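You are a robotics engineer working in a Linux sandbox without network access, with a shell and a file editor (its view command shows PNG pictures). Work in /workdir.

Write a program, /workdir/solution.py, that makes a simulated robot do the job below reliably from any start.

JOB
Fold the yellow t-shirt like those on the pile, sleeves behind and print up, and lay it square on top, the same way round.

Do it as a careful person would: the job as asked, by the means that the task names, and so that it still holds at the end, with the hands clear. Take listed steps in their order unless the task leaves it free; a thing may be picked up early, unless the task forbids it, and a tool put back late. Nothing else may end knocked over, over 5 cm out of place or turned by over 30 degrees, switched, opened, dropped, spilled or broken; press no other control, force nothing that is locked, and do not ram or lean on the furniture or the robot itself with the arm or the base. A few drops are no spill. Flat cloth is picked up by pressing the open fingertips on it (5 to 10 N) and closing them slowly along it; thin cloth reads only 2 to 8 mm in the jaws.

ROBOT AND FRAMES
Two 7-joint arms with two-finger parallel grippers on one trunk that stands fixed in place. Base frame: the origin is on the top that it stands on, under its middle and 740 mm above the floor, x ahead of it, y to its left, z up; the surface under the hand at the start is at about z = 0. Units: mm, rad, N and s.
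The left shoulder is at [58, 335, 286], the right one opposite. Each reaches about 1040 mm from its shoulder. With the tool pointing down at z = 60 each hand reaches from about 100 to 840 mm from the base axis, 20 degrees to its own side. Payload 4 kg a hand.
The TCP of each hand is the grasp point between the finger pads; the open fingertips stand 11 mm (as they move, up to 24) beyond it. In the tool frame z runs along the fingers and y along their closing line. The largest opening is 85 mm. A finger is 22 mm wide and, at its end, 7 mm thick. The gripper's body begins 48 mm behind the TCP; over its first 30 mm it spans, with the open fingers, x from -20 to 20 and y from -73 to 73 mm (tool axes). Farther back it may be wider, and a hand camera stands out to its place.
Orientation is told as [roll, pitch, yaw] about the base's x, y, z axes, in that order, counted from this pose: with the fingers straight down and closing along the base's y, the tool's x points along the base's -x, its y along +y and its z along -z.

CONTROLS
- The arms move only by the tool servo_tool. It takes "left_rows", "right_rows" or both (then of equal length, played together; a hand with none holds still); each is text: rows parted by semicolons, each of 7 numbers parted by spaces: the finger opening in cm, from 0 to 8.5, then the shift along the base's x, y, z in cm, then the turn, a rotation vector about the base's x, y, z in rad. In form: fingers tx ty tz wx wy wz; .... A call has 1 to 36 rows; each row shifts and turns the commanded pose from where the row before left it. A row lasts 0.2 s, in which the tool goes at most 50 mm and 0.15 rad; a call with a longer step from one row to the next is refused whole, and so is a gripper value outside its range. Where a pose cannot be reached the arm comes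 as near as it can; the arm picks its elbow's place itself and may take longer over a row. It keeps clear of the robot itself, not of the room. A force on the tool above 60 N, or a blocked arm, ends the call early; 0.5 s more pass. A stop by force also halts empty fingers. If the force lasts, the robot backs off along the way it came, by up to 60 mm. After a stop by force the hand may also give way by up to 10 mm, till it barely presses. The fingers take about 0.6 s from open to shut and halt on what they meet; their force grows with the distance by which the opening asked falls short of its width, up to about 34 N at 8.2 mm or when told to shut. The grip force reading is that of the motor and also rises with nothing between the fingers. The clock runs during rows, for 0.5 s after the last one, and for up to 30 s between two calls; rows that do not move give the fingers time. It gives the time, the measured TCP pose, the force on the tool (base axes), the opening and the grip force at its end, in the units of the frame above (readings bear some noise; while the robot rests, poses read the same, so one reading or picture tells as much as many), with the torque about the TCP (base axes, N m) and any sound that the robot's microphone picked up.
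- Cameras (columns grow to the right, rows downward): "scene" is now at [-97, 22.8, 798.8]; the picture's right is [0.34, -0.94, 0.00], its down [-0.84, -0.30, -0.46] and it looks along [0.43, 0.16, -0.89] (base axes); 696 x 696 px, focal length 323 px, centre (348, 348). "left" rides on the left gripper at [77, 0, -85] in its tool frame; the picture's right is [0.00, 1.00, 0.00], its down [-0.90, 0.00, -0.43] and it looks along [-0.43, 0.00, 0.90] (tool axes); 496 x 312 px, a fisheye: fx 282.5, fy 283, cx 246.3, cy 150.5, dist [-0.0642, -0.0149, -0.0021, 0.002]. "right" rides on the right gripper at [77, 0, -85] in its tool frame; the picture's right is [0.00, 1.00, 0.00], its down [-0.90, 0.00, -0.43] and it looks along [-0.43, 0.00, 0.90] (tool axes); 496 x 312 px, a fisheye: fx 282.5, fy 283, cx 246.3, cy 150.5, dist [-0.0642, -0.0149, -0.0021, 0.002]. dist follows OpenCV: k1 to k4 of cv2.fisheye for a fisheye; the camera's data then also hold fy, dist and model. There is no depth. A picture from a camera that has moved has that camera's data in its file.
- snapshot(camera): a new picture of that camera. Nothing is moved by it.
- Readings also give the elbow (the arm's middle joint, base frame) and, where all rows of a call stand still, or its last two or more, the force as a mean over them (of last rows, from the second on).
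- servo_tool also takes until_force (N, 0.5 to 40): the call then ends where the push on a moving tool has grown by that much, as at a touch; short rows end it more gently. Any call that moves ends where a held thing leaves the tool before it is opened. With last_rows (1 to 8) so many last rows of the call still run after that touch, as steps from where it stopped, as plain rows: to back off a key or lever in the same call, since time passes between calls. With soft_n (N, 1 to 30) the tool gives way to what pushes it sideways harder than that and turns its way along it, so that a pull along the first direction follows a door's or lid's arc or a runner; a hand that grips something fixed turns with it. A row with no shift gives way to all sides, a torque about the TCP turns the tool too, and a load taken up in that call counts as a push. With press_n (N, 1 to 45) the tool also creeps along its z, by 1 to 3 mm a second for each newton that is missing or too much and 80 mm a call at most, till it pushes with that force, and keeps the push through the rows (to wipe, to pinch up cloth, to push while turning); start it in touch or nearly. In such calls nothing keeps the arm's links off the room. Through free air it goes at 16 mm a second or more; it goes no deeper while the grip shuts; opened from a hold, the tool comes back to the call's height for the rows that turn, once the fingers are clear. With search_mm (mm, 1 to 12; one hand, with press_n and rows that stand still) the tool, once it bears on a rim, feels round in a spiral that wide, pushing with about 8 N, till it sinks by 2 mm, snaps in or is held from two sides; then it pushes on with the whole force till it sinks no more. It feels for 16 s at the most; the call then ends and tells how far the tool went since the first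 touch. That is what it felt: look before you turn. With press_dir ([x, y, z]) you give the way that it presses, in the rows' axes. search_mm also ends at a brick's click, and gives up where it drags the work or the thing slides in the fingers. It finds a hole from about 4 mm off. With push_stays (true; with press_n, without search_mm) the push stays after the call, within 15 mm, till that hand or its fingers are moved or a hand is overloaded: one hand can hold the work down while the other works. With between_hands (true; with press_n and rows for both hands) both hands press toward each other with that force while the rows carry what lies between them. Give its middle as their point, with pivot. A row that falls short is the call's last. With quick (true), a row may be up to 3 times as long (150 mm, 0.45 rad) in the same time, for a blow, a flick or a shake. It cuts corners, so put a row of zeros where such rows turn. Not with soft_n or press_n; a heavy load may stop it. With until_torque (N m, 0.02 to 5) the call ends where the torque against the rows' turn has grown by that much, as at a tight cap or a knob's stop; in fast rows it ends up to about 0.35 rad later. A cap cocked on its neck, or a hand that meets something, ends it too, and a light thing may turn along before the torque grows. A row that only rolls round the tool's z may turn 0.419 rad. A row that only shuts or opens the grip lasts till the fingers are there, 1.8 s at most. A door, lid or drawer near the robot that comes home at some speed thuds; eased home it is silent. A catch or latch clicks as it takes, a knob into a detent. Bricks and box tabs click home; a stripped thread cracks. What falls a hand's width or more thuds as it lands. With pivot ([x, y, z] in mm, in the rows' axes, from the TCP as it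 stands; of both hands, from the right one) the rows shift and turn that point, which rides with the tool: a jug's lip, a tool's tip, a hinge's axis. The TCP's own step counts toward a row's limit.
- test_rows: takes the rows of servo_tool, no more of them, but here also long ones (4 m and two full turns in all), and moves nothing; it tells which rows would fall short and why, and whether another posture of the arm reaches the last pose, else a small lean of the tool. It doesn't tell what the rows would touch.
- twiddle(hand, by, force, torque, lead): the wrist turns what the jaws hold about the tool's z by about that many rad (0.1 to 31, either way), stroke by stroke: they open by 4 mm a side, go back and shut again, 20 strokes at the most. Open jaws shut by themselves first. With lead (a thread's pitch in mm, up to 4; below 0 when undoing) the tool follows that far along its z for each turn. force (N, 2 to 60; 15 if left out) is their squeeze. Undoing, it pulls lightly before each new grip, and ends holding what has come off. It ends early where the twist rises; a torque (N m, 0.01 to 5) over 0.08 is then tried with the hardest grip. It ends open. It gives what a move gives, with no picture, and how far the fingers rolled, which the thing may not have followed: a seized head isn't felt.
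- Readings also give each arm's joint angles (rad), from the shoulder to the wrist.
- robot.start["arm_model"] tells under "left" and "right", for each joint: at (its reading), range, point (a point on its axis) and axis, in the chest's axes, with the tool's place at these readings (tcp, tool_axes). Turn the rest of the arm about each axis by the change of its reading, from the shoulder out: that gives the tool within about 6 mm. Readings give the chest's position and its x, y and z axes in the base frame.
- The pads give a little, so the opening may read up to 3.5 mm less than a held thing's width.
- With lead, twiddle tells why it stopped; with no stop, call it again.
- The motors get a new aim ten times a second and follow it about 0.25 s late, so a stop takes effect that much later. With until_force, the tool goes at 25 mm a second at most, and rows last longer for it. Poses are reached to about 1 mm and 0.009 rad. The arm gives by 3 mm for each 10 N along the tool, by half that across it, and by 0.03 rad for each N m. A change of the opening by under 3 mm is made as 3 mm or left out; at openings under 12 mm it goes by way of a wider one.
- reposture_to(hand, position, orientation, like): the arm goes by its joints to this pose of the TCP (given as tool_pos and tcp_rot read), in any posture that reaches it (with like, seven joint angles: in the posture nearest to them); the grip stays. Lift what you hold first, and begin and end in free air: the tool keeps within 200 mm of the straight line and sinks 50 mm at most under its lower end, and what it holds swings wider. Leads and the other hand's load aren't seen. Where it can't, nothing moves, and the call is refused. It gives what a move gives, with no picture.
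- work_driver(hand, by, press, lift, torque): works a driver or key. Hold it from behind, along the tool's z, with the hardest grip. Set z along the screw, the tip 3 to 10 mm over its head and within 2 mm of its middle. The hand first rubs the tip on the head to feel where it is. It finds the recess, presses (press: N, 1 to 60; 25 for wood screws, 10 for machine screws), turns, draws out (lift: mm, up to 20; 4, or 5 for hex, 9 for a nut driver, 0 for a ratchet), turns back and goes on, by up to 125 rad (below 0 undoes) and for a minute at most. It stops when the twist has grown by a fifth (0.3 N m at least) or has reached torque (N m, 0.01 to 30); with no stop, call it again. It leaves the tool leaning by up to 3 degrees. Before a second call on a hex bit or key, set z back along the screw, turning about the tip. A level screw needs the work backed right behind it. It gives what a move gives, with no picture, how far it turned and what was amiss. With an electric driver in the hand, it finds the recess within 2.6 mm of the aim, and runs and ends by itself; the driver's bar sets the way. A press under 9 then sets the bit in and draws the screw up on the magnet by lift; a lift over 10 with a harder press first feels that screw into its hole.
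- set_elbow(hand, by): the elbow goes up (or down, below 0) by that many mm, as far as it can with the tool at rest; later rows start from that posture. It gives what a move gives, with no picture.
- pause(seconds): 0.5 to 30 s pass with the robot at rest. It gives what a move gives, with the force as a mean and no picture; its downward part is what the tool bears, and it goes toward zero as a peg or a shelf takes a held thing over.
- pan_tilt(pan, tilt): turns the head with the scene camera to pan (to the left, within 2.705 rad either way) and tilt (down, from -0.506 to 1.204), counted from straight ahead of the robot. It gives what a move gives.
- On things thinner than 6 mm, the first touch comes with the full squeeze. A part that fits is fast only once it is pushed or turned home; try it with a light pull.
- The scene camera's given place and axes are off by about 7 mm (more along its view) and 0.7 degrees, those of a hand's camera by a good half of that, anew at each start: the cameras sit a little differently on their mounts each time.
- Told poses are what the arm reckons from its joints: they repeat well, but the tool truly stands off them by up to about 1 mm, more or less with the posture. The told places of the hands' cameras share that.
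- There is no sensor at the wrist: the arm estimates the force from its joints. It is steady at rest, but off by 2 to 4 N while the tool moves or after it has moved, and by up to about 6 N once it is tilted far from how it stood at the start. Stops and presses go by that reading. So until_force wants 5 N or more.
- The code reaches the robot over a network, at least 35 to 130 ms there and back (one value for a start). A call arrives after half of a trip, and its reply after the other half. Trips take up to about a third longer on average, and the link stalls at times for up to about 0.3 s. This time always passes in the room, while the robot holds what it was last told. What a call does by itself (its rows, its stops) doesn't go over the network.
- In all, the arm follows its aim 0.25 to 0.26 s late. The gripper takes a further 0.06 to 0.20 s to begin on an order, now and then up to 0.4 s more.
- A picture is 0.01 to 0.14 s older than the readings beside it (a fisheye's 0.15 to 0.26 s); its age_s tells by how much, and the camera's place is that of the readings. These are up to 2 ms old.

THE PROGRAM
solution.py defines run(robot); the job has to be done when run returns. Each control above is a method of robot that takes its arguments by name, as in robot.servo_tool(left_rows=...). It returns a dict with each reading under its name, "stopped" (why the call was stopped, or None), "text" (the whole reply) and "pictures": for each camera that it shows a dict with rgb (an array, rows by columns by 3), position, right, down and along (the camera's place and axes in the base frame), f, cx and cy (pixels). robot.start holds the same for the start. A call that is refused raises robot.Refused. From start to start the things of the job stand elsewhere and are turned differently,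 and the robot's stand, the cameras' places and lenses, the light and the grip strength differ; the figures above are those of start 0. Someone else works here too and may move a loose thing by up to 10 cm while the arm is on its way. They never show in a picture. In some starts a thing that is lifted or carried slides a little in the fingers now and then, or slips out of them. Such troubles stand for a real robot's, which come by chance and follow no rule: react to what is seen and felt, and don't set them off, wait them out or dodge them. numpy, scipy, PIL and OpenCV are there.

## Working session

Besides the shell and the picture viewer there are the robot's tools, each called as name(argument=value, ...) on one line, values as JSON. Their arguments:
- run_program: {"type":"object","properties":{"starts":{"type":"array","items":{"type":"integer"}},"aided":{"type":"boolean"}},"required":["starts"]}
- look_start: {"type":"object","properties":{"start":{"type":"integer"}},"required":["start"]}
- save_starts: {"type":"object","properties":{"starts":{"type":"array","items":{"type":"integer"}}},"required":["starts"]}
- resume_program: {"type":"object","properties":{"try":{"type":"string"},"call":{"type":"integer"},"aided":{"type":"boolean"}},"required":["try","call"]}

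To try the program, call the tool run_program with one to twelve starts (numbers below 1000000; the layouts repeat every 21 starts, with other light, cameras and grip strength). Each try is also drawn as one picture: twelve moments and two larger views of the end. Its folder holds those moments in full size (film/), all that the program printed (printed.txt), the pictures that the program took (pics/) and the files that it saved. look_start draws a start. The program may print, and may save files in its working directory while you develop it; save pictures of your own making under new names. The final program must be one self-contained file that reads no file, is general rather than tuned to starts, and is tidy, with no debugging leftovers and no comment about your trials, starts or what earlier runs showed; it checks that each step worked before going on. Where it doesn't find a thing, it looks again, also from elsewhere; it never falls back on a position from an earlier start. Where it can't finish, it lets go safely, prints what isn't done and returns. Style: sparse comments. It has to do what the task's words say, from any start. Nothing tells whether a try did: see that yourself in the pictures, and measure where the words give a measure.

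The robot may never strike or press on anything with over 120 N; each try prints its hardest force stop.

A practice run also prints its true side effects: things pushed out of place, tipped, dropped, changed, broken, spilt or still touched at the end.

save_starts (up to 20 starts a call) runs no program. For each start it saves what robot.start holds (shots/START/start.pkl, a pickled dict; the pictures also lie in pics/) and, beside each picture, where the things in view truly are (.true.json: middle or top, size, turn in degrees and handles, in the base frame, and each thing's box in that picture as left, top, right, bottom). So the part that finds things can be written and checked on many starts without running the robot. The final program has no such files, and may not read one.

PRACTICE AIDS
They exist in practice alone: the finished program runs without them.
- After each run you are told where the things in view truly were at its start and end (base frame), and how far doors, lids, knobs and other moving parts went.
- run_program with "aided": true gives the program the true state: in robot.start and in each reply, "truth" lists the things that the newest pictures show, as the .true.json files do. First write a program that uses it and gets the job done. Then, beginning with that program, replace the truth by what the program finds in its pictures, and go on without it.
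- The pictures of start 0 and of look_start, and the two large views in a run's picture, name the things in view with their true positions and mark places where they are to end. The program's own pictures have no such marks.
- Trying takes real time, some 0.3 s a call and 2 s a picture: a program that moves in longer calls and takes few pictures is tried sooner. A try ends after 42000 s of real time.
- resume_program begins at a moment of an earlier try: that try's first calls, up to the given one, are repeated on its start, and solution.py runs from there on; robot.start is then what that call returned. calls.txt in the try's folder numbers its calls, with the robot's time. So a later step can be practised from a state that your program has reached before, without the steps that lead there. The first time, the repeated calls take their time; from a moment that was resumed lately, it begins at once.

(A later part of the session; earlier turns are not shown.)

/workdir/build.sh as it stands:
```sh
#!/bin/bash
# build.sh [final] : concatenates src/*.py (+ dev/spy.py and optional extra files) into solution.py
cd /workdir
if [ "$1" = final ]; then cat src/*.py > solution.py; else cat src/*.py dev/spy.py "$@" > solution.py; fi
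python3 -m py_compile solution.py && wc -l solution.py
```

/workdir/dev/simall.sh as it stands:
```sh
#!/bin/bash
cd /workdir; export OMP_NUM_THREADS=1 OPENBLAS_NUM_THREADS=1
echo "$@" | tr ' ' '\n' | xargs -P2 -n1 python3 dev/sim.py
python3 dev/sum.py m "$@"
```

```bash
cd /workdir && cat src/c_arms.py
```

```text
# ---------------------------------------------------------------- moving the arms

# A path is an array of poses with two more columns: how firmly the jaws are to stay level, and the stage.
FIRM, STAGE = 7, 8
APPROACH, DOWN, PINCH, CARRY, RELEASE, RETURN = range(6)
LEANS = grid(np.arange(-1.25, 1.3, 0.125), np.arange(-1.25, 1.3, 0.125))
LEANS = LEANS[norm(LEANS) < 1.26]
LEAN_STEPS = np.float32(norm(LEANS[:, None] - LEANS) ** 2)
SKEWS = 0, -0.35, 0.35, -0.75, 0.75, -1.15, 1.15, -1.57, 1.57
UNSAFE = 1e5


def node(p, stage, firm=0.0):
    return np.r_[p[:7], firm, stage]


def halved(run):
    """A run of things with the middles between them put in."""
    twice = np.repeat(run, 2, axis=0)
    return (twice[1:] + twice[:-1]) / 2


def refined(paths):
    """The paths of the hands with nodes put in between, the same number for each."""
    counts = np.max([np.ceil(norm(np.diff(p[:, :3], axis=0)) / 94) for p in paths.values()], 0)
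    stages = next(iter(paths.values()))[1:, STAGE]
    free = (stages == APPROACH) | (stages == RETURN)
    counts = np.maximum(counts, np.where(free, 4, 1)).astype(int)
    result = {}
    for hand, path in paths.items():
        nodes, base = [path[:1]], SHOULDER[hand][:2]
        for a, b, count, skirt in zip(path, path[1:], counts, free):
            leg = np.linspace(a, b, count + 1)[1:]
            leg[:, STAGE] = b[STAGE]
            leg[:-1, FIRM] = min(a[FIRM], b[FIRM])
            if skirt:
                least = min(270, norm(a[:2] - base), norm(b[:2] - base))
                out = leg[:, :2] - base
                leg[:, :2] = base + unit(out) * np.maximum(norm(out), least)[:, None]
            nodes.append(leg)
        result[hand] = np.vstack(nodes)
    return result


class Track:
    """One hand's path, with what each lean of the tool would cost at each node."""

    def __init__(self, room, hand, path, extra=0.0, sway=np.zeros((1, 1, 3))):
        self.room, self.hand, self.path, self.extra = room, hand, path, extra
        self.poses = np.repeat(path[:, None, :7], len(LEANS), 1).astype(np.float32)
        # In a pinch both fingertips have to bear, so the tool leans only about the jaws' closing line.
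        closing = perp(way(path[:, None, 3])) * np.isin(path[:, STAGE], (DOWN, PINCH))[:, None, None]
        tipped = dot(LEANS - path[:, None, 4:6], closing)
        self.poses[..., 4:6] = LEANS - closing * tipped[..., None]
        self.balls = (arm_balls(hand, self.poses) + sway[:, None]).astype(np.float32)
        self.cost = self.node_costs(self.poses, self.balls) + over(np.abs(tipped) - 0.09, 0.05)
        for end in (0, -1):
            self.cost[end] = np.where(np.arange(len(LEANS)) == norm(LEANS - path[end, 4:6]).argmin(), 0, 1e4)
        self.bound = self.rating(self.cost.min(1))

    def node_costs(self, poses, balls):
        off = poses[..., 4:6] - self.path[:, None, 4:6]
        tipped = dot(off, perp(way(self.path[:, None, 3])))
        twist = tipped ** 2 + 0.3 * norm(off) ** 2 + over(norm(off) - 0.8, 0.3)
        return self.room.pose_cost(self.hand, poses, balls) + 1.5 * norm(off) ** 2 + self.path[:, FIRM, None] * twist

    def rating(self, costs):
        return self.extra + costs.max() + 0.1 * costs.sum()

    def solve(self, others=None):
        """The cheapest smooth run of leans clear of the other arm's balls, as (path, balls, cost)."""
        cost = self.cost
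        if others is not None:
            clash = clash_cost(self.balls, others[:, None].astype(np.float32))
            cost = cost + np.vstack([0 * clash[:1], clash[1:]])
        steps = norm(np.diff(self.path[:, :3], axis=0))
        total, came_from = cost[0], []
        for step, here in zip(steps, cost[1:]):
            through = np.float32(total - total.min()) + LEAN_STEPS * np.float32(900 / (step + 4))
            came_from.append(through.argmin(1))
            total = through[np.arange(len(LEANS)), came_from[-1]] + here
        picks = [total.argmin()]
        for back in came_from[::-1]:
            picks.append(back[picks[-1]])
        index = np.arange(len(cost)), np.array(picks[::-1])
        path = self.path.copy()
        path[1:-1, 4:6] = self.poses[index][1:-1, 4:6]
        path[1:-1, :3] += self.allowance(path)[1:-1]
        return path, self.balls[index], self.rating(cost[index])

    @staticmethod
    def allowance(path):
        """Shifts for a leaning hand: it pinches with its lower corners, and hooks the edge that it leans over."""
        x, y, _ = tool_axes(path)
        stage = path[:, STAGE]
        corner = np.clip(30 * x[stage == DOWN, 2].sum(), -9, 9)
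        shifts = corner * x * ~np.isin(stage, (APPROACH, RETURN))[:, None]
        aloft = (stage == CARRY) & (np.roll(stage, -1) == CARRY)
        shifts[~aloft, 2] = (10 * np.abs(x[:, 2]) + (path[:, 6] / 2 + 4) * np.abs(y[:, 2]))[~aloft]
        ending = ~aloft & np.isin(stage, (CARRY, RELEASE))
        if ending.any():
            out = unit(path[ending][-1, :2] - path[ending][0, :2])
            shifts[ending, :2] -= out * 30 * max(dot(path[ending][:-1, 4:6], out).mean(), 0)
        return shifts

    def judge(self, path, balls, others, strain):
        """The cost of a solved path with the arm as it will really stand."""
        costs = self.node_costs(path[:, None], balls[:, None])[:, 0] + clash_cost(balls, others) + strain
        intrusion = self.room.intrusion(balls)
        gaps = clearance(halved(balls), halved(np.broadcast_to(others, balls.shape)))
        unsafe = intrusion[1:].max() > max(10, intrusion[0]) or gaps[1:].min() < min(-8, gaps[0] - 3)
        return self.rating(costs[1:]) + UNSAFE * unsafe


class Arms:
    def __init__(self, robot):
        self.robot, self.reading = robot, robot.start
        self.opening = {hand: min(self.reading[hand + "_width"], 85.0) for hand in HANDS}
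        self.room = self.home = None
        self.mount, self.chains = {}, {}
        for hand in HANDS:
            self.chains[hand] = Chain(robot.start["arm_model"][hand], robot.start["chest position"])
            camera, p = robot.start["pictures"][hand], self.pose(hand)
            axes = np.array(tool_axes(p))
            self.mount[hand] = dict(camera, position=axes @ (camera["position"] - p[:3]),
                                    **{name: axes @ camera[name] for name in ("right", "down", "along")})

    def pose(self, hand):
        turn = Rotation.from_euler("xyz", self.reading[hand + "_tcp_rot"])
        z = turn.apply(-UP)
        lean = unit(z[:2]) * np.arccos(np.clip(-z[2], -1, 1))
        tip = np.array(self.reading[hand + "_tool_pos"]) + TIP * z
        yaw = heading((Rotation.from_rotvec([-lean[1], lean[0], 0]) * turn).apply([-1, 0, 0]))
        wound = azimuth(hand, tip) + self.joints(hand)[6] * SENSE[hand]
        return pose(tip, tip[2], wound + wrap(yaw - wound), self.opening[hand], lean)

    def joints(self, hand):
        return np.array(self.reading[hand + "_joint angles"], float)

    def balls(self, hand):
        p = self.pose(hand)
        return arm_balls(hand, p, self.reading[hand + "_elbow"] - arm_balls(hand, p)[ELBOW])

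    def holds(self, hand, least=0.8):
        return self.opening[hand] < 20 and self.reading[hand + "_width"] > least

    def touching(self):
        pushed = any(norm(np.array(self.reading[hand + "_wrist_force"])) > 18 for hand in HANDS)
        return "a hand touches something" if pushed else None

    def picture(self, name, reply=None):
        """A camera's picture, with the parts of the robot that may hide things in it."""
        camera = (reply or self.robot.snapshot(camera=name))["pictures"][name]
        parts = [MAST]
        for hand in HANDS:
            chain = np.vstack([np.c_[self.balls(hand), BALL_RADII], (*SHOULDER[hand][:2], 20, 45)])
            if hand != name:
                p = self.pose(hand)
                _, y, z = tool_axes(p)
                parts.append([(*(p[:3] - back * z + side * y), 24) for back in (25, 60) for side in (-48, 48)])
            parts.append(along_line(chain[ELBOW if hand == name else 0:], 35))
        return dict(camera, rgb=balanced(camera["rgb"]), raw=camera["rgb"], robot=np.vstack(parts))

    def rows(self, paths, step, turn, paced=True):
        """Rows of servo_tool that lead from the present poses through the paths, at a pace the joints can keep."""
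        def between(poses):
            x, y, z = tool_axes(poses)
            turns = Rotation.from_matrix(np.stack([x, y, z], -1))
            return np.c_[poses[1:, 6] / 10, np.diff(poses[:, :3] - TIP * z, axis=0) / 10,
                         (turns[1:] * turns[:-1].inv()).as_rotvec()]

        paths = {hand: np.vstack([self.pose(hand), path[:, :7]]) for hand, path in paths.items()}
        needs = [self.chains[hand].course(self.joints(hand), path)[2][1:] if paced else np.abs(np.diff(path[:, 3])) / 2
                 for hand, path in paths.items()]
        rows = {hand: [] for hand in paths}
        for i, count in enumerate(1 + np.max(needs, 0).astype(int)):
            while True:
                legs = {hand: between(np.linspace(path[i], path[i + 1], count + 1)) for hand, path in paths.items()}
                if all(norm(leg[:, 1:4]).max() * 10 <= step and norm(leg[:, 4:]).max() <= turn
                       for leg in legs.values()):
                    break
                count += 1
            for hand, leg in legs.items():
                leg[:, 0] = paths[hand][i + 1, 6] / 10
                rows[hand].extend(leg)
        return rows

    @staticmethod
    def as_text(rows):
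        return {hand + "_rows": "; ".join(" ".join(f"{v:.4f}" for v in row) for row in hand_rows)
                for hand, hand_rows in rows.items()}

    def play(self, rows, **options):
        """Returns why the arms stopped early, or None."""
        for first in range(0, len(next(iter(rows.values()))), 36):
            part = {hand: hand_rows[first:first + 36] for hand, hand_rows in rows.items()}
            self.reading = self.robot.servo_tool(**self.as_text(part), **options)
            if self.reading["stopped"]:
                for hand in rows:
                    if f"{hand} hand" in self.reading["stopped"] and "something outside" in self.reading["stopped"]:
                        self.room.widen_margin(self.balls(hand))
                return self.reading["stopped"]
            self.opening.update({hand: hand_rows[-1][0] * 10 for hand, hand_rows in part.items()})
        return None

    def foreseen(self, hand, path):
        """The arm's balls along a path, and the strain on its joints."""
        elbows, strain, _ = self.chains[hand].course(self.joints(hand), path)
        return arm_balls(hand, path, elbows - arm_balls(hand, path)[:, ELBOW]), strain

    def staggered(self, paths):
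        """Free paths of both hands, with one held back as long as gives them room to pass."""
        paths = {hand: np.vstack([self.pose(hand), paths[hand][:, :7]]) for hand in HANDS}
        left, right = (halved(self.foreseen(hand, paths[hand])[0]) for hand in HANDS)
        last = len(paths["left"]) - 1

        def order(lag, end):
            return [np.clip(np.arange(end + abs(lag) + 1) - max(wait, 0), 0, end) for wait in (lag, -lag)]

        def cost(lag):
            a, b = (balls[index] for balls, index in zip((left, right), order(2 * lag, 2 * last)))
            gaps, steps = np.minimum(clearance(a, b), clearance(b, a)), norm(np.diff((a - b)[:, PALM], axis=0))
            return over(55 - gaps[1:], 12) @ steps + 8 * abs(lag)

        lag = min(range(-last, last + 1), key=cost)
        return {hand: paths[hand][index[1:]] for hand, index in zip(HANDS, order(lag, last))}

    def follow(self, paths, quick=False, slack=10.0, pace=1.0):
        """Moves through the paths; returns why the hands did not arrive, or None."""
        if quick and len(paths) == 2 and not any(map(self.holds, HANDS)):
            paths = self.staggered(paths)
        for _ in range(2):
            stopped = (self.play(self.rows(paths, 125, 0.42), quick=True) if quick
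                       else self.play(self.rows(paths, 48 * pace, 0.145 * pace)))
            if stopped:
                return stopped
            if all(norm(self.pose(hand)[:3] - path[-1, :3]) < slack for hand, path in paths.items()):
                return None
            paths, quick = self.still_ahead(paths), False
        return "a hand fell short"

    def still_ahead(self, paths):
        gaps = sum(norm(path[:, :3] - self.pose(hand)[:3]) for hand, path in paths.items())
        first = min(gaps.argmin() + 1, len(gaps) - 1)
        return {hand: path[first:] for hand, path in paths.items()}

    def in_reach(self, paths):
        paths = {hand: path[path[:, STAGE] < RETURN][1:] for hand, path in paths.items()}
        count = len(next(iter(paths.values())))
        keep = np.unique(np.linspace(0, count - 1, min(count, 33)).round().astype(int))
        rows = self.rows({hand: path[keep] for hand, path in paths.items()}, 1000, 3, False)
        try:
            return "fall short" not in self.robot.test_rows(**self.as_text(rows))["text"]
        except self.robot.Refused:
            return True

    def fitted(self, tracks):
        """The leans of the tracks fitted to each other, as (cost, paths)."""
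        if len(tracks) == 1:
            (hand, track), = tracks.items()
            path, _, cost = track.solve(self.balls(OTHER[hand])[None])
            return cost, {hand: path}
        balls = {hand: track.solve()[1] for hand, track in tracks.items()}
        # The first pass yields only half of the way, so that both hands share the dodging.
        balls["left"] = (balls["left"] + tracks["left"].solve(balls["right"])[1]) / 2
        paths, costs = {}, {}
        for hand in ("right", "left", "right"):
            paths[hand], balls[hand], costs[hand] = tracks[hand].solve(balls[OTHER[hand]])
        return sum(costs.values()), paths

    def joined(self, tracks, bearable):
        """The best paths for the tracks, as (cost, paths), allowing for how the elbows will sway on them."""
        plans = []
        for _ in range(3):
            hoped, paths = self.fitted(tracks)
            balls, sway, strain = {hand: self.balls(hand) for hand in HANDS}, {}, {}
            for hand, path in paths.items():
                balls[hand], strain[hand] = self.foreseen(hand, path)
                sway[hand] = balls[hand] - arm_balls(hand, np.c_[tracks[hand].path[:, :3], path[:, 3:]])
            cost = sum(tracks[hand].judge(path, balls[hand], balls[OTHER[hand]], strain[hand])
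                       for hand, path in paths.items())
            plans.append((cost, paths))
            if cost < hoped + 4 or hoped > bearable + 10:
                break
            tracks = {hand: Track(self.room, hand, old.path, old.extra, sway[hand]) for hand, old in tracks.items()}
        return min(plans, key=lambda plan: plan[0])

    def move(self, goals, bearable=UNSAFE):
        """A move through free air; returns why the hands did not arrive, or None."""
        paths = refined({hand: np.array([node(self.pose(hand), APPROACH), node(goal, APPROACH)])
                         for hand, goal in goals.items()})
        cost, paths = self.joined({hand: Track(self.room, hand, path) for hand, path in paths.items()}, bearable)
        if cost >= bearable:
            return "the way is not clear"
        return self.follow({hand: path[1:] for hand, path in paths.items()}, quick=True)

    def straighten(self, hand):
        """Brings a swayed elbow back over the line from the shoulder to the wrist."""
        p, joints = self.pose(hand), self.joints(hand)
        balls = arm_balls(hand, p)
        if abs(joints[2]) < 0.3 or self.room.intrusion(balls) > 0:
            return
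        out = azimuth(hand, balls[WRIST])
        tilt = np.arcsin(dot(balls[ELBOW, :2] - SHOULDER[hand][:2], way(out)) / UPPER_ARM)
        like = [SENSE[hand] * out, tilt, 0, joints[3], 0, joints[5], SENSE[hand] * (p[3] - out)]
        with contextlib.suppress(self.robot.Refused):
            self.reading = self.robot.reposture_to(hand=hand, position=list(self.reading[hand + "_tool_pos"]),
                                                   orientation=list(self.reading[hand + "_tcp_rot"]),
                                                   like=[float(angle) for angle in like])

    def settle_in(self, room):
        """Chooses for each hand a place to wait, as far out to its own side as the room allows."""
        self.room, self.home = room, {}
        for hand in HANDS:
            angles = np.arange(-1.4, 1.45, 0.1)
            poses = np.array([pose(SHOULDER[hand][:2] + 390 * way(a), 200, a, 85) for a in angles])
            balls = arm_balls(hand, poses)
            cost = room.pose_cost(hand, poses, balls) + over(room.intrusion(balls) + 40, 15)
            self.home[hand] = poses[np.argmin(cost + np.abs(angles + 0.7 * SENSE[hand]))]

    def go_home(self):
        low = {hand: self.pose(hand)[None] + np.eye(7)[2] * 90 for hand in HANDS if self.pose(hand)[2] < 80}
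        if low:
            self.follow(low)
        for hands in (HANDS, HANDS[:1], HANDS[1:], HANDS[:1]):
            away = {hand: self.home[hand] for hand in hands if norm(self.pose(hand)[:4] - self.home[hand][:4]) > 12}
            if away:
                self.move(away)
            for hand in hands:
                self.straighten(hand)

    def open_up(self):
        shut = [hand for hand in HANDS if self.opening[hand] < 20]
        if shut:
            self.play({hand: [[4, 0, 0, 0, 0, 0, 0]] * 4 for hand in shut})

    def let_go(self):
        """Sets down what the hands hold, well within the table, and takes them clear."""
        holding = [hand for hand in HANDS if self.holds(hand)]
        if holding:
            middle, xy = np.mean([self.pose(hand)[:2] for hand in holding], 0), self.room.map.xy
            place = xy.reshape(-1, 2)[np.argmin(self.room.heap_cost + (norm(xy - middle) / 200) ** 2)]
            if len(holding) == 1:
                self.move({OTHER[holding[0]]: self.home[OTHER[holding[0]]]})
            held = {hand: self.pose(hand) for hand in holding}
            for share, z in ((0.2, 420), (1, 420), (1, 90)):
                shift = share * (place - middle)
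                self.move({hand: pose(p[:2] + shift, z, p[3], 0, p[4:6]) for hand, p in held.items()})
        self.open_up()
        self.go_home()


class Grip:
    """A pinch across the cloth's edge: one finger on the cloth, the other outside it and lower by the tilt.

    Strictness is the cost of a skew, overrun how much further skewed jaws take a fold,
    and bulk what the jaws should read at least.
    """

    def __init__(self, edge, out, depth=28.0, z=0.0, strictness=2.0, overrun=0.0, tilt=0.0, bulk=1.85):
        self.out, self.z, self.tilt, self.bulk = unit(out), z, tilt, bulk
        self.strictness, self.overrun = strictness, overrun
        self.at, self.opening = edge - self.out * depth, depth + 11


def errand_tracks(arms, errand):
    """For each hand of {hand: (grip, route)} the best ways to turn its jaws; a route's yaws count from the pinch."""
    paths = {}
    for hand, (grip, route) in errand.items():
        over_it = pose(grip.at + grip.out * grip.opening / 2, grip.z + 90, 0, grip.opening)
        on_it = pose(over_it, grip.z + 7, 0, grip.opening)
        shut = pose(grip.at, grip.z + 4, 0, 0)
        paths[hand] = np.array([node(arms.pose(hand), APPROACH), node(over_it, APPROACH, 5),
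                                node(on_it, DOWN, grip.strictness), node(shut, PINCH, grip.strictness),
                                *route, node(arms.home[hand], RETURN)])
    paths, tracks = refined(paths), {}
    for hand, path in paths.items():
        grip, stage = errand[hand][0], path[:, STAGE]
        reached, leaving = np.argmax(stage == DOWN) - 1, np.argmax(stage == RETURN) - 1
        carried = np.cumsum(stage == CARRY) / (stage == CARRY).sum() * (stage < RETURN)
        tracks[hand] = []
        for skew, half_turns in itertools.product(SKEWS, range(-2, 3)):
            overrun = grip.overrun * min((skew / 0.75) ** 2, 1)
            extra = grip.strictness * (abs(skew) + skew ** 2) + overrun / 7
            if len(tracks[hand]) == 4 and extra > tracks[hand][2].bound:
                break
            turned = path.copy()
            turned[reached:leaving + 1, 3] += heading(perp(grip.out)) + half_turns * np.pi + skew
            turned[:reached + 1, 3] = np.linspace(path[0, 3], turned[reached, 3], reached + 1)
            turned[leaving:, 3] = np.linspace(turned[leaving, 3], path[-1, 3], len(path) - leaving)
            wound = np.abs(turned[:, 3] - azimuth(hand, turned)).max()
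            if wound < 3.0:
                out = way(heading(grip.out) + skew)
                turned[reached:reached + 2, :2] = grip.at + out * grip.opening / 2
                turned[reached:reached + 3, 4:6] = -out * grip.tilt
                turned[:, :2] += carried[:, None] * grip.out * overrun
                tracks[hand].append(Track(arms.room, hand, turned, extra + 0.05 * wound))
                tracks[hand] = sorted(tracks[hand], key=lambda track: track.bound)[:4]
    return tracks


Plan = collections.namedtuple("Plan", "cost paths errand")


def choose_plan(arms, errands, good=12.0, bearable=150.0):
    """The plan for the best of (cost, errand) that the robot says it can follow, or None."""
    plans = []
    for extra, errand in errands:
        tracks, best = errand_tracks(arms, errand), bearable
        for picked in sorted(itertools.product(*tracks.values()), key=lambda p: sum(t.bound for t in p))[:8]:
            if sum(track.bound for track in picked) < best:
                plan = Plan(*arms.joined(dict(zip(tracks, picked)), best), errand)
                if plan.cost < good:
                    if arms.in_reach(plan.paths):
                        return plan
                elif plan.cost < bearable:
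                    plans.append((extra + plan.cost, plan))
                    best = min(best, plan.cost + 5)
    return next((plan for _, plan in sorted(plans, key=lambda pair: pair[0])[:14] if arms.in_reach(plan.paths)), None)


def pinch(arms, grips, open_at, shut_at):
    """Presses the open fingers down and shuts them, the inner one staying in place.

    A hand that gets too little tries again, wider and deeper in the cloth; returns each hand's shift.
    """
    inward = {hand: unit(shut_at[hand][:2] - open_at[hand][:2]) for hand in grips}
    hands, shifts = list(grips), {}
    for wider in (0, 12, 24):
        again, rows = {}, {}
        for hand in hands:
            opening, shifts[hand] = grips[hand].opening + wider, inward[hand] * 0.65 * wider
            deeper = open_at[hand][:7] + np.r_[inward[hand] * 0.15 * wider, np.zeros(5)]
            again[hand] = np.array([arms.pose(hand) + np.eye(7)[2] * 8, deeper + np.eye(7)[2] * 25, deeper])
            again[hand][:, 6] = 25, opening, opening
            shutting = [[opening / 60 * left, *inward[hand] * opening / 120, 0, 0, 0, 0] for left in range(5, -1, -1)]
            rows[hand] = [[opening / 10, 0, 0, 0, 0, 0, 0]] * 4 + shutting
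        if wider:
            arms.follow(again, slack=14)
        trouble = arms.play(rows, press_n=10, press_dir=[0, 0, -1])
        hands = [hand for hand in hands if not arms.holds(hand, grips[hand].bulk)]
        if trouble or not hands:
            break
    if trouble or not all(arms.holds(hand, 0.7 * grip.bulk) for hand, grip in grips.items()):
        arms.open_up()
        raise Miss(trouble or "the pinch came up empty")
    return shifts


def carry_out(arms, plan, pace):
    """Pinches the cloth, takes it along the plan's paths and lets go of it."""
    def part(stage):
        return {hand: path[1:][path[1:, STAGE] == stage] for hand, path in plan.paths.items()}

    trouble = arms.follow(part(APPROACH), quick=True) or arms.touching() or arms.follow(part(DOWN), slack=14)
    if trouble:
        raise Miss(trouble)
    shifts = pinch(arms, {hand: grip for hand, (grip, _) in plan.errand.items()},
                   *({hand: path[-1] for hand, path in part(stage).items()} for stage in (DOWN, PINCH)))
    carry, leave = part(CARRY), part(RELEASE)
    for hand, shift in shifts.items():
        back = unit(carry[hand][-1, :2] - leave[hand][-1, :2]) * norm(shift)
        carry[hand][:, :2] += np.linspace(shift, back, len(carry[hand]))
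        leave[hand][:, :2] += back
    # Cloth that comes to hang is let settle, and checked, before it is carried off and before it is laid.
    heights = next(iter(carry.values()))[:, 2]
    hanging = np.flatnonzero(heights > max(heights.max() - 16, 220)) + 1
    for leg in np.split(np.arange(len(heights)), sorted({*hanging[:1], *hanging[-1:]})):
        trouble = arms.follow({hand: path[leg] for hand, path in carry.items()}, pace=pace)
        if trouble or not all(arms.holds(hand) for hand in carry):
            raise Setback(trouble or "the cloth slipped out")
    trouble = arms.follow(leave, slack=25)
    if trouble:
        arms.open_up()
    else:
        arms.follow(part(RETURN), quick=True)
    arms.go_home()


# ---------------------------------------------------------------- routes

def release(xy, z, turn, out, lean=(0.0, 0.0), stroke=36.0, firm=3.0):
    """Opens the jaws and strokes the pinched edge down flat on the way out."""
    return [node(pose(xy + out * 6, z + 2, turn, 24, lean), RELEASE, firm),
            node(pose(xy + out * 12, z + 3, turn, 24, lean), RELEASE, firm),
            node(pose(xy + out * stroke, z + 10, turn, 24, lean), RELEASE, firm / 3),
            node(pose(xy + out * stroke, z + 90, turn, 24), RELEASE)]


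def fold_route(grip, end, z):
    """Takes a pinched edge over in an arc."""
    middle, half = (grip.at + end) / 2, (grip.at - end) / 2
    route = [node(pose(middle + half * np.cos(a), 4 + 0.8 * norm(half) * np.sin(a) + (z - 4) * a / np.pi, 0,
                       0, unit(half) * 0.25 * a / np.pi), CARRY, grip.strictness / 2)
             for a in np.linspace(0, np.pi, 7)[1:]]
    return route + release(end, z, 0, -unit(half), unit(half) * 0.25)


def haul_errand(grips, sides, lift_over, target, length, floor=0.0, drag=45.0, stroke=36.0, firm=0.0, turn=0.0):
    """Lifts the cloth till it hangs, and draws it out so that it trails from the target along its v."""
    start = np.mean([grip.at for grip in grips.values()], 0)
    if len(grips) == 2:
        bar = grips["left"].at - grips["right"].at
        turn = wrap(heading(target.u * sides["left"]) - np.pi / 2) - wrap(heading(bar) - np.pi / 2)
    base = max(grip.z for grip in grips.values())
    top, touch = length + max(floor + 35, base + 20, 45), target(0, length + drag)
    steps = [(start + (lift_over - start) * 0.2, base + 0.3 * length, 0), (lift_over, top, 0)]
    count = 1 + int(abs(turn) / 0.45)
    steps += [(lift_over + (touch - lift_over) * k / count, top, turn * k / count) for k in range(1, count + 1)]
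    steps += [(touch - target.v * 12, floor + length - 12, turn), (target(0, 40), floor + 32, turn),
              (target.origin, floor + 10, turn)]
    errand = {}
    for hand, grip in grips.items():
        arm = grip.at - start
        route = [node(pose(centre + norm(arm) * way(heading(arm) + angle), z, angle), CARRY, firm)
                 for centre, z, angle in steps]
        route[-1][FIRM] += 3
        errand[hand] = grip, route + release(route[-1][:2], floor + 8, turn, -target.v, stroke=stroke, firm=firm + 3)
    return errand
```

```bash
cd /workdir && ./build.sh; timeout 400 dev/simall.sh 4 5; pkill -f dev/sim.py; grep -A12 Traceback /tmp/m_start{4,5}/log.txt; grep -v 'test:' /tmp/m_start4/log.txt | tail -15 | cut -c1-200
```

```text
1933 solution.py
The shirt does not lie square on the pile; folding it anew.
PLAN call 1305 cpu 2.6 l [417.1 326.3] -> [158.9  78.8] maxlean 0.18 r [525.4 214. ] -> [266.4 -34.4] maxlean 0.26 costs 16.0 [ 17  16  17  21  24  21  22  23 999 999  29 999  28 999  21 999]
  [1306] t=2005.9 (396) 19q l:[433 342  90] y-0.8 q7 0.5 l[ 0. -0.] el77 w44.0 F0 r:[547 214  93] y-2.4 q7 -2.3 l[0.  0.2] el19 w44.0 F0 
  [1307] t=2006.8 (396) 2 l:[433 342   9] y-0.8 q7 0.5 l[-0. -0.] el84 w44.0 F0 r:[547 221  11] y-2.4 q7 -2.3 l[-0.1  0.2] el21 w44.0 F0 
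  [1308] t=2009.3 (396) 10p l:[417 326   9] y-0.8 q7 0.4 l[-0. -0.] el81 w4.0 F0 r:[525 221  11] y-2.4 q7 -2.3 l[-0.1  0.2] el23 w4.0 F0 
  [1309] t=2013.2 (396) 17 l:[159  79  17] y0.4 q7 -1.4 l[0.1 0.1] el97 w4.0 F0 r:[284 -11  18] y-2.5 q7 -2.2 l[0.  0.2] el51 w4.0 F0 
  [1310] t=2014.9 (396) 6 l:[133  54 108] y0.5 q7 -1.2 l[ 0.1 -0. ] el85 w24.0 F0 r:[258 -35 107] y-2.5 q7 -2.4 l[0.  0.1] el14 w24.0 F0 
  [1311] t=2019.0 (396) 18q l:[382 550 200] y0.0 q7 -0.0 l[0. 0.] el19 w85.0 F0 r:[ 402 -517  200] y0.0 q7 0.1 l[-0. -0.] el20 w85.0 F0 
  [1313] t=2020.9 (396) 7q l:[283 137 285] y-0.0 q7 0.4 l[ 0.2 -0.2] el108 w85.0 F0 
  [1315] t=2023.0 (397) 8q l:[382 550 200] y0.0 q7 -0.0 l[-0.  0.] el20 w85.0 F0 
SHIRT 66_shirt call 1315 t=2023.0 centre [267.8  74.2] area 40 up False
  [1317] t=2026.3 (398) 14q l:[ 274 -266  255] y0.0 q7 -0.3 l[ 0.1 -0.2] el111 w85.0 F0 
  [1319] t=2027.8 (398) 5q l:[ 234 -127  255] y-0.0 q7 -0.4 l[ 0.1 -0.2] el105 w85.0 F0 
  [1321] t=2030.3 (398) 10q l:[382 550 200] y-0.0 q7 -0.0 l[-0. -0.] el16 w85.0 F0 
PILE [ 258.  -254.9] 358.5 match 0.36 r 89.9
== stackings call 1321
```

```bash
cd /workdir && pkill -f dev/sim.py; ./build.sh final && cp solution.py /tmp/solution_031.py && rm -rf /tmp/src_031 && cp -r src /tmp/src_031 && grep -n "open(\|pickle\|truth\|log(" solution.py; awk 'length>120' solution.py | wc -l
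```

```text
1816 solution.py
274:    logs = np.log(rgb.astype(np.float32) + 4)
374:        light = np.log(self.rgb.sum(-1, np.float32) + 10)
0
```

run_program(starts=[1012,1013,1014,1015,1016,1017,1018,1019,1020,1024,1031,1032], aided=false)

```text
start 1012: the program ran to its end; ended at 504 s after 235 calls; force stops 0; side effects: none; picture: runs/031_start1012/film.png
truly, at the start (base frame, mm): yellow souvenir t-shirt middle [229.0, 63.0, 26.0], its own corners (two of the hem, then the upper outer ends) [[248.0, 59.0, 1.0], [206.0, 111.0, 1.0], [180.0, 144.0, 5.0], [305.0, -1.0, 1.0]], the middle of its top edge [213.0, 177.0, 1.0], 24% lying open; folded yellow t-shirt middle [258.0, -252.0, 31.0], turned -88.0 degrees; folded yellow t-shirt middle [257.0, -260.0, 10.0], turned -91.0 degrees; cord bracelet bundle middle [570.0, -310.0, 17.0], turned -84.0 degrees
truly, at the end (base frame, mm): yellow souvenir t-shirt middle [254.0, -250.0, 56.0], its own corners (two of the hem, then the upper outer ends) [[330.0, -216.0, 53.0], [344.0, -272.0, 49.0], [319.0, -244.0, 68.0], [290.0, -190.0, 59.0]], the middle of its top edge [358.0, -249.0, 43.0], 24% lying open; cord bracelet bundle middle [570.0, -470.0, 17.0], turned -98.0 degrees; cord bracelet bundle middle [570.0, -310.0, 17.0], turned -84.0 degrees; folded yellow t-shirt middle [258.0, -252.0, 31.0], turned -88.0 degrees; folded yellow t-shirt middle [257.0, -260.0, 10.0], turned -91.0 degrees

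start 1013: the program ran to its end; ended at 519 s after 222 calls; force stops 0; side effects: none; picture: runs/031_start1013/film.png
truly, at the start (base frame, mm): yellow souvenir t-shirt middle [183.0, -29.0, 26.0], its own corners (two of the hem, then the upper outer ends) [[166.0, -19.0, 1.0], [190.0, -82.0, 1.0], [206.0, -121.0, 5.0], [129.0, 54.0, 1.0]], the middle of its top edge [164.0, -142.0, 1.0], 24% lying open; folded yellow t-shirt middle [302.0, 247.0, 31.0], turned 99.0 degrees; folded yellow t-shirt middle [300.0, 249.0, 10.0], turned 97.0 degrees
truly, at the end (base frame, mm): yellow souvenir t-shirt middle [315.0, 258.0, 54.0], its own corners (two of the hem, then the upper outer ends) [[234.0, 213.0, 47.0], [219.0, 291.0, 48.0], [253.0, 290.0, 59.0], [300.0, 248.0, 66.0]], the middle of its top edge [203.0, 230.0, 43.0], 28% lying open; folded yellow t-shirt middle [302.0, 247.0, 31.0], turned 99.0 degrees; folded yellow t-shirt middle [300.0, 249.0, 10.0], turned 97.0 degrees

start 1014: the program ran to its end; ended at 2886 s after 1176 calls; force stops 0; side effects: none; picture: runs/031_start1014/film.png
truly, at the start (base frame, mm): yellow souvenir t-shirt middle [186.0, -58.0, 26.0], its own corners (two of the hem, then the upper outer ends) [[169.0, -50.0, 1.0], [201.0, -109.0, 1.0], [221.0, -146.0, 5.0], [123.0, 18.0, 1.0]], the middle of its top edge [182.0, -173.0, 1.0], 24% lying open; folded yellow t-shirt middle [277.0, 283.0, 31.0], turned 111.0 degrees; folded yellow t-shirt middle [275.0, 290.0, 10.0], turned 109.0 degrees
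truly, at the end (base frame, mm): yellow souvenir t-shirt middle [296.0, 291.0, 54.0], its own corners (two of the hem, then the upper outer ends) [[238.0, 211.0, 46.0], [196.0, 321.0, 49.0], [240.0, 307.0, 54.0], [276.0, 239.0, 59.0]], the middle of its top edge [190.0, 250.0, 43.0], 29% lying open; folded yellow t-shirt middle [278.0, 283.0, 31.0], turned 113.0 degrees; folded yellow t-shirt middle [276.0, 290.0, 10.0], turned 109.0 degrees
The shirt does not lie square on the pile; folding it anew.
Trying again: the sides did not fold to the pile's width
Trying again: a hand fell short
The shirt does not lie square on the pile; folding it anew.
Trying again: the pinch came up empty

start 1015: the program ran to its end; ended at 1001 s after 463 calls; force stops 0; side effects: none; picture: runs/031_start1015/film.png
truly, at the start (base frame, mm): yellow souvenir t-shirt middle [268.0, 259.0, 26.0], its own corners (two of the hem, then the upper outer ends) [[284.0, 249.0, 1.0], [262.0, 312.0, 1.0], [248.0, 352.0, 5.0], [318.0, 173.0, 1.0]], the middle of its top edge [291.0, 371.0, 1.0], 24% lying open; folded yellow t-shirt middle [249.0, -75.0, 31.0], turned -108.0 degrees; folded yellow t-shirt middle [245.0, -81.0, 10.0], turned -110.0 degrees; cord bracelet bundle middle [570.0, -110.0, 17.0], turned -84.0 degrees
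truly, at the end (base frame, mm): yellow souvenir t-shirt middle [248.0, -69.0, 55.0], its own corners (two of the hem, then the upper outer ends) [[356.0, -52.0, 43.0], [326.0, -148.0, 46.0], [281.0, -107.0, 49.0], [304.0, -18.0, 57.0]], the middle of its top edge [348.0, -106.0, 44.0], 25% lying open; cord bracelet bundle middle [570.0, -270.0, 17.0], turned -98.0 degrees; cord bracelet bundle middle [570.0, -110.0, 17.0], turned -84.0 degrees; folded yellow t-shirt middle [249.0, -75.0, 31.0], turned -108.0 degrees; folded yellow t-shirt middle [245.0, -81.0, 10.0], turned -110.0 degrees
The shirt does not lie square on the pile; folding it anew.

start 1016: the program ran to its end; ended at 3787 s after 1769 calls; force stops 0; side effects: none; picture: runs/031_start1016/film.png
truly, at the start (base frame, mm): yellow souvenir t-shirt middle [226.0, -253.0, 26.0], its own corners (two of the hem, then the upper outer ends) [[242.0, -263.0, 1.0], [219.0, -200.0, 1.0], [204.0, -161.0, 5.0], [278.0, -337.0, 1.0]], the middle of its top edge [246.0, -140.0, 1.0], 24% lying open; cord bracelet bundle middle [520.0, -560.0, 17.0], turned -84.0 degrees; cord bracelet bundle middle [520.0, -720.0, 17.0], turned -98.0 degrees
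truly, at the end (base frame, mm): yellow souvenir t-shirt middle [66.0, -542.0, 60.0], its own corners (two of the hem, then the upper outer ends) [[139.0, -532.0, 57.0], [133.0, -643.0, 43.0], [102.0, -547.0, 57.0], [82.0, -535.0, 54.0]], the middle of its top edge [137.0, -557.0, 50.0], 27% lying open; cord bracelet bundle middle [520.0, -560.0, 17.0], turned -84.0 degrees; cord bracelet bundle middle [520.0, -720.0, 17.0], turned -98.0 degrees; folded yellow t-shirt middle [68.0, -547.0, 31.0], turned -105.0 degrees; folded yellow t-shirt middle [65.0, -554.0, 10.0], turned -108.0 degrees
The shirt does not lie square on the pile; folding it anew.
The shirt does not lie square on the pile; folding it anew.
The shirt does not lie square on the pile; folding it anew.
The shirt does not lie square on the pile; folding it anew.
The shirt does not lie square on the pile; folding it anew.
The shirt does not lie square on the pile; folding it anew.
The shirt does not lie square on the pile; folding it anew.
The shirt does not lie square on the pile; folding it anew.
Trying again: the pinch came up empty
The shirt does not lie square on the pile; folding it anew.
The shirt is not neatly folded on the pile: it lies there, but not square

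start 1017: the program ran to its end; ended at 558 s after 256 calls; force stops 0; side effects: none; picture: runs/031_start1017/film.png
truly, at the start (base frame, mm): yellow souvenir t-shirt middle [283.0, 100.0, 26.0], its own corners (two of the hem, then the upper outer ends) [[302.0, 97.0, 1.0], [257.0, 146.0, 1.0], [228.0, 177.0, 5.0], [363.0, 41.0, 1.0]], the middle of its top edge [260.0, 212.0, 1.0], 24% lying open; folded yellow t-shirt middle [255.0, -142.0, 31.0], turned -107.0 degrees; folded yellow t-shirt middle [250.0, -150.0, 10.0], turned -109.0 degrees; cord bracelet bundle middle [570.0, -210.0, 17.0], turned -84.0 degrees
truly, at the end (base frame, mm): yellow souvenir t-shirt middle [239.0, -127.0, 54.0], its own corners (two of the hem, then the upper outer ends) [[340.0, -107.0, 47.0], [318.0, -193.0, 49.0], [262.0, -142.0, 47.0], [284.0, -100.0, 51.0]], the middle of its top edge [348.0, -156.0, 43.0], 26% lying open; cord bracelet bundle middle [570.0, -370.0, 17.0], turned -98.0 degrees; cord bracelet bundle middle [570.0, -210.0, 17.0], turned -84.0 degrees; folded yellow t-shirt middle [255.0, -143.0, 31.0], turned -107.0 degrees; folded yellow t-shirt middle [250.0, -150.0, 10.0], turned -109.0 degrees

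start 1018: the program ran to its end; ended at 848 s after 399 calls; force stops 0; side effects: none; picture: runs/031_start1018/film.png
truly, at the start (base frame, mm): yellow souvenir t-shirt middle [235.0, 62.0, 26.0], its own corners (two of the hem, then the upper outer ends) [[252.0, 53.0, 1.0], [226.0, 115.0, 1.0], [209.0, 153.0, 5.0], [291.0, -19.0, 1.0]], the middle of its top edge [250.0, 176.0, 1.0], 24% lying open; cord bracelet bundle middle [570.0, -310.0, 17.0], turned -84.0 degrees; folded yellow t-shirt middle [261.0, -272.0, 31.0], turned -96.0 degrees; folded yellow t-shirt middle [259.0, -286.0, 10.0], turned -99.0 degrees; cord bracelet bundle middle [570.0, -470.0, 17.0], turned -98.0 degrees
truly, at the end (base frame, mm): yellow souvenir t-shirt middle [241.0, -267.0, 55.0], its own corners (two of the hem, then the upper outer ends) [[337.0, -255.0, 52.0], [324.0, -310.0, 45.0], [296.0, -267.0, 55.0], [286.0, -269.0, 65.0]], the middle of its top edge [358.0, -280.0, 43.0], 26% lying open; cord bracelet bundle middle [570.0, -470.0, 17.0], turned -98.0 degrees; cord bracelet bundle middle [570.0, -310.0, 17.0], turned -84.0 degrees; folded yellow t-shirt middle [261.0, -272.0, 31.0], turned -96.0 degrees; folded yellow t-shirt middle [259.0, -286.0, 10.0], turned -99.0 degrees
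Trying again: the sides did not fold to the pile's width

start 1019: the program ran to its end; ended at 602 s after 263 calls; force stops 0; side effects: none; picture: runs/031_start1019/film.png
truly, at the start (base frame, mm): yellow souvenir t-shirt middle [294.0, 212.0, 26.0], its own corners (two of the hem, then the upper outer ends) [[309.0, 200.0, 1.0], [292.0, 265.0, 1.0], [280.0, 305.0, 5.0], [338.0, 123.0, 1.0]], the middle of its top edge [324.0, 323.0, 1.0], 24% lying open; folded yellow t-shirt middle [221.0, -80.0, 31.0], turned -90.0 degrees; folded yellow t-shirt middle [220.0, -90.0, 10.0], turned -93.0 degrees; cord bracelet bundle middle [570.0, -110.0, 17.0], turned -84.0 degrees
truly, at the end (base frame, mm): yellow souvenir t-shirt middle [206.0, -78.0, 53.0], its own corners (two of the hem, then the upper outer ends) [[298.0, -35.0, 46.0], [281.0, -109.0, 47.0], [255.0, -92.0, 50.0], [246.0, -21.0, 56.0]], the middle of its top edge [326.0, -66.0, 43.0], 29% lying open; cord bracelet bundle middle [570.0, -270.0, 17.0], turned -98.0 degrees; cord bracelet bundle middle [570.0, -110.0, 17.0], turned -84.0 degrees; folded yellow t-shirt middle [221.0, -80.0, 31.0], turned -90.0 degrees; folded yellow t-shirt middle [220.0, -90.0, 10.0], turned -93.0 degrees

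start 1020: the program ran to its end; ended at 889 s after 419 calls; force stops 0; side effects: none; picture: runs/031_start1020/film.png
truly, at the start (base frame, mm): yellow souvenir t-shirt middle [139.0, 125.0, 26.0], its own corners (two of the hem, then the upper outer ends) [[121.0, 131.0, 1.0], [157.0, 74.0, 1.0], [180.0, 39.0, 5.0], [71.0, 196.0, 1.0]], the middle of its top edge [143.0, 10.0, 1.0], 24% lying open; folded yellow t-shirt middle [305.0, 405.0, 31.0], turned 89.0 degrees; folded yellow t-shirt middle [307.0, 415.0, 10.0], turned 86.0 degrees
truly, at the end (base frame, mm): yellow souvenir t-shirt middle [323.0, 398.0, 54.0], its own corners (two of the hem, then the upper outer ends) [[230.0, 372.0, 52.0], [259.0, 437.0, 53.0], [287.0, 417.0, 48.0], [292.0, 335.0, 55.0]], the middle of its top edge [209.0, 404.0, 43.0], 27% lying open; folded yellow t-shirt middle [305.0, 405.0, 31.0], turned 89.0 degrees; folded yellow t-shirt middle [307.0, 415.0, 10.0], turned 86.0 degrees
Trying again: stopped in row 3 (right hand): the held thing left the tool; the commanded pose is now the measured one
Trying again: the pinch came up empty

start 1024: the program ran to its end; ended at 554 s after 239 calls; force stops 0; side effects: none; picture: runs/031_start1024/film.png
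truly, at the start (base frame, mm): yellow souvenir t-shirt middle [228.0, 211.0, 26.0], its own corners (two of the hem, then the upper outer ends) [[242.0, 198.0, 1.0], [233.0, 264.0, 1.0], [227.0, 306.0, 5.0], [260.0, 118.0, 1.0]], the middle of its top edge [273.0, 317.0, 1.0], 24% lying open; cord bracelet bundle middle [520.0, -160.0, 17.0], turned -84.0 degrees; folded yellow t-shirt middle [177.0, -148.0, 31.0], turned -88.0 degrees; folded yellow t-shirt middle [176.0, -156.0, 10.0], turned -91.0 degrees
truly, at the end (base frame, mm): yellow souvenir t-shirt middle [166.0, -142.0, 55.0], its own corners (two of the hem, then the upper outer ends) [[253.0, -90.0, 45.0], [247.0, -180.0, 50.0], [241.0, -147.0, 55.0], [231.0, -132.0, 65.0]], the middle of its top edge [274.0, -138.0, 43.0], 27% lying open; cord bracelet bundle middle [520.0, -320.0, 17.0], turned -98.0 degrees; cord bracelet bundle middle [520.0, -160.0, 17.0], turned -84.0 degrees; folded yellow t-shirt middle [177.0, -148.0, 31.0], turned -88.0 degrees; folded yellow t-shirt middle [176.0, -156.0, 10.0], turned -91.0 degrees

start 1031: the program ran to its end; ended at 519 s after 224 calls; force stops 0; side effects: none; picture: runs/031_start1031/film.png
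truly, at the start (base frame, mm): yellow souvenir t-shirt middle [298.0, 232.0, 26.0], its own corners (two of the hem, then the upper outer ends) [[315.0, 224.0, 1.0], [288.0, 285.0, 1.0], [270.0, 323.0, 5.0], [356.0, 152.0, 1.0]], the middle of its top edge [311.0, 346.0, 1.0], 24% lying open; folded yellow t-shirt middle [245.0, -82.0, 31.0], turned -70.0 degrees; folded yellow t-shirt middle [247.0, -88.0, 10.0], turned -73.0 degrees; cord bracelet bundle middle [570.0, -110.0, 17.0], turned -84.0 degrees
truly, at the end (base frame, mm): yellow souvenir t-shirt middle [230.0, -86.0, 55.0], its own corners (two of the hem, then the upper outer ends) [[282.0, -43.0, 49.0], [333.0, -76.0, 47.0], [277.0, -61.0, 51.0], [241.0, -34.0, 56.0]], the middle of its top edge [347.0, -62.0, 43.0], 28% lying open; cord bracelet bundle middle [570.0, -270.0, 17.0], turned -98.0 degrees; cord bracelet bundle middle [570.0, -110.0, 17.0], turned -84.0 degrees; folded yellow t-shirt middle [245.0, -82.0, 31.0], turned -70.0 degrees; folded yellow t-shirt middle [247.0, -88.0, 10.0], turned -73.0 degrees

start 1032: the program ran to its end; ended at 911 s after 404 calls; force stops 0; side effects: none; picture: runs/031_start1032/film.png
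truly, at the start (base frame, mm): yellow souvenir t-shirt middle [179.0, -190.0, 26.0], its own corners (two of the hem, then the upper outer ends) [[195.0, -181.0, 1.0], [129.0, -171.0, 1.0], [88.0, -165.0, 5.0], [278.0, -186.0, 1.0]], the middle of its top edge [90.0, -118.0, 1.0], 24% lying open; cord bracelet bundle middle [693.0, -169.0, 17.0], turned -39.0 degrees; folded yellow t-shirt middle [412.0, -424.0, 31.0], turned -18.0 degrees; folded yellow t-shirt middle [422.0, -430.0, 10.0], turned -21.0 degrees; cord bracelet bundle middle [806.0, -283.0, 17.0], turned -53.0 degrees
truly, at the end (base frame, mm): yellow souvenir t-shirt middle [393.0, -439.0, 55.0], its own corners (two of the hem, then the upper outer ends) [[354.0, -305.0, 32.0], [462.0, -387.0, 49.0], [453.0, -416.0, 67.0], [392.0, -397.0, 46.0]], the middle of its top edge [432.0, -334.0, 43.0], 27% lying open; folded yellow t-shirt middle [412.0, -424.0, 31.0], turned -18.0 degrees; folded yellow t-shirt middle [422.0, -430.0, 10.0], turned -21.0 degrees
Trying again: the sides did not fold to the pile's width
```

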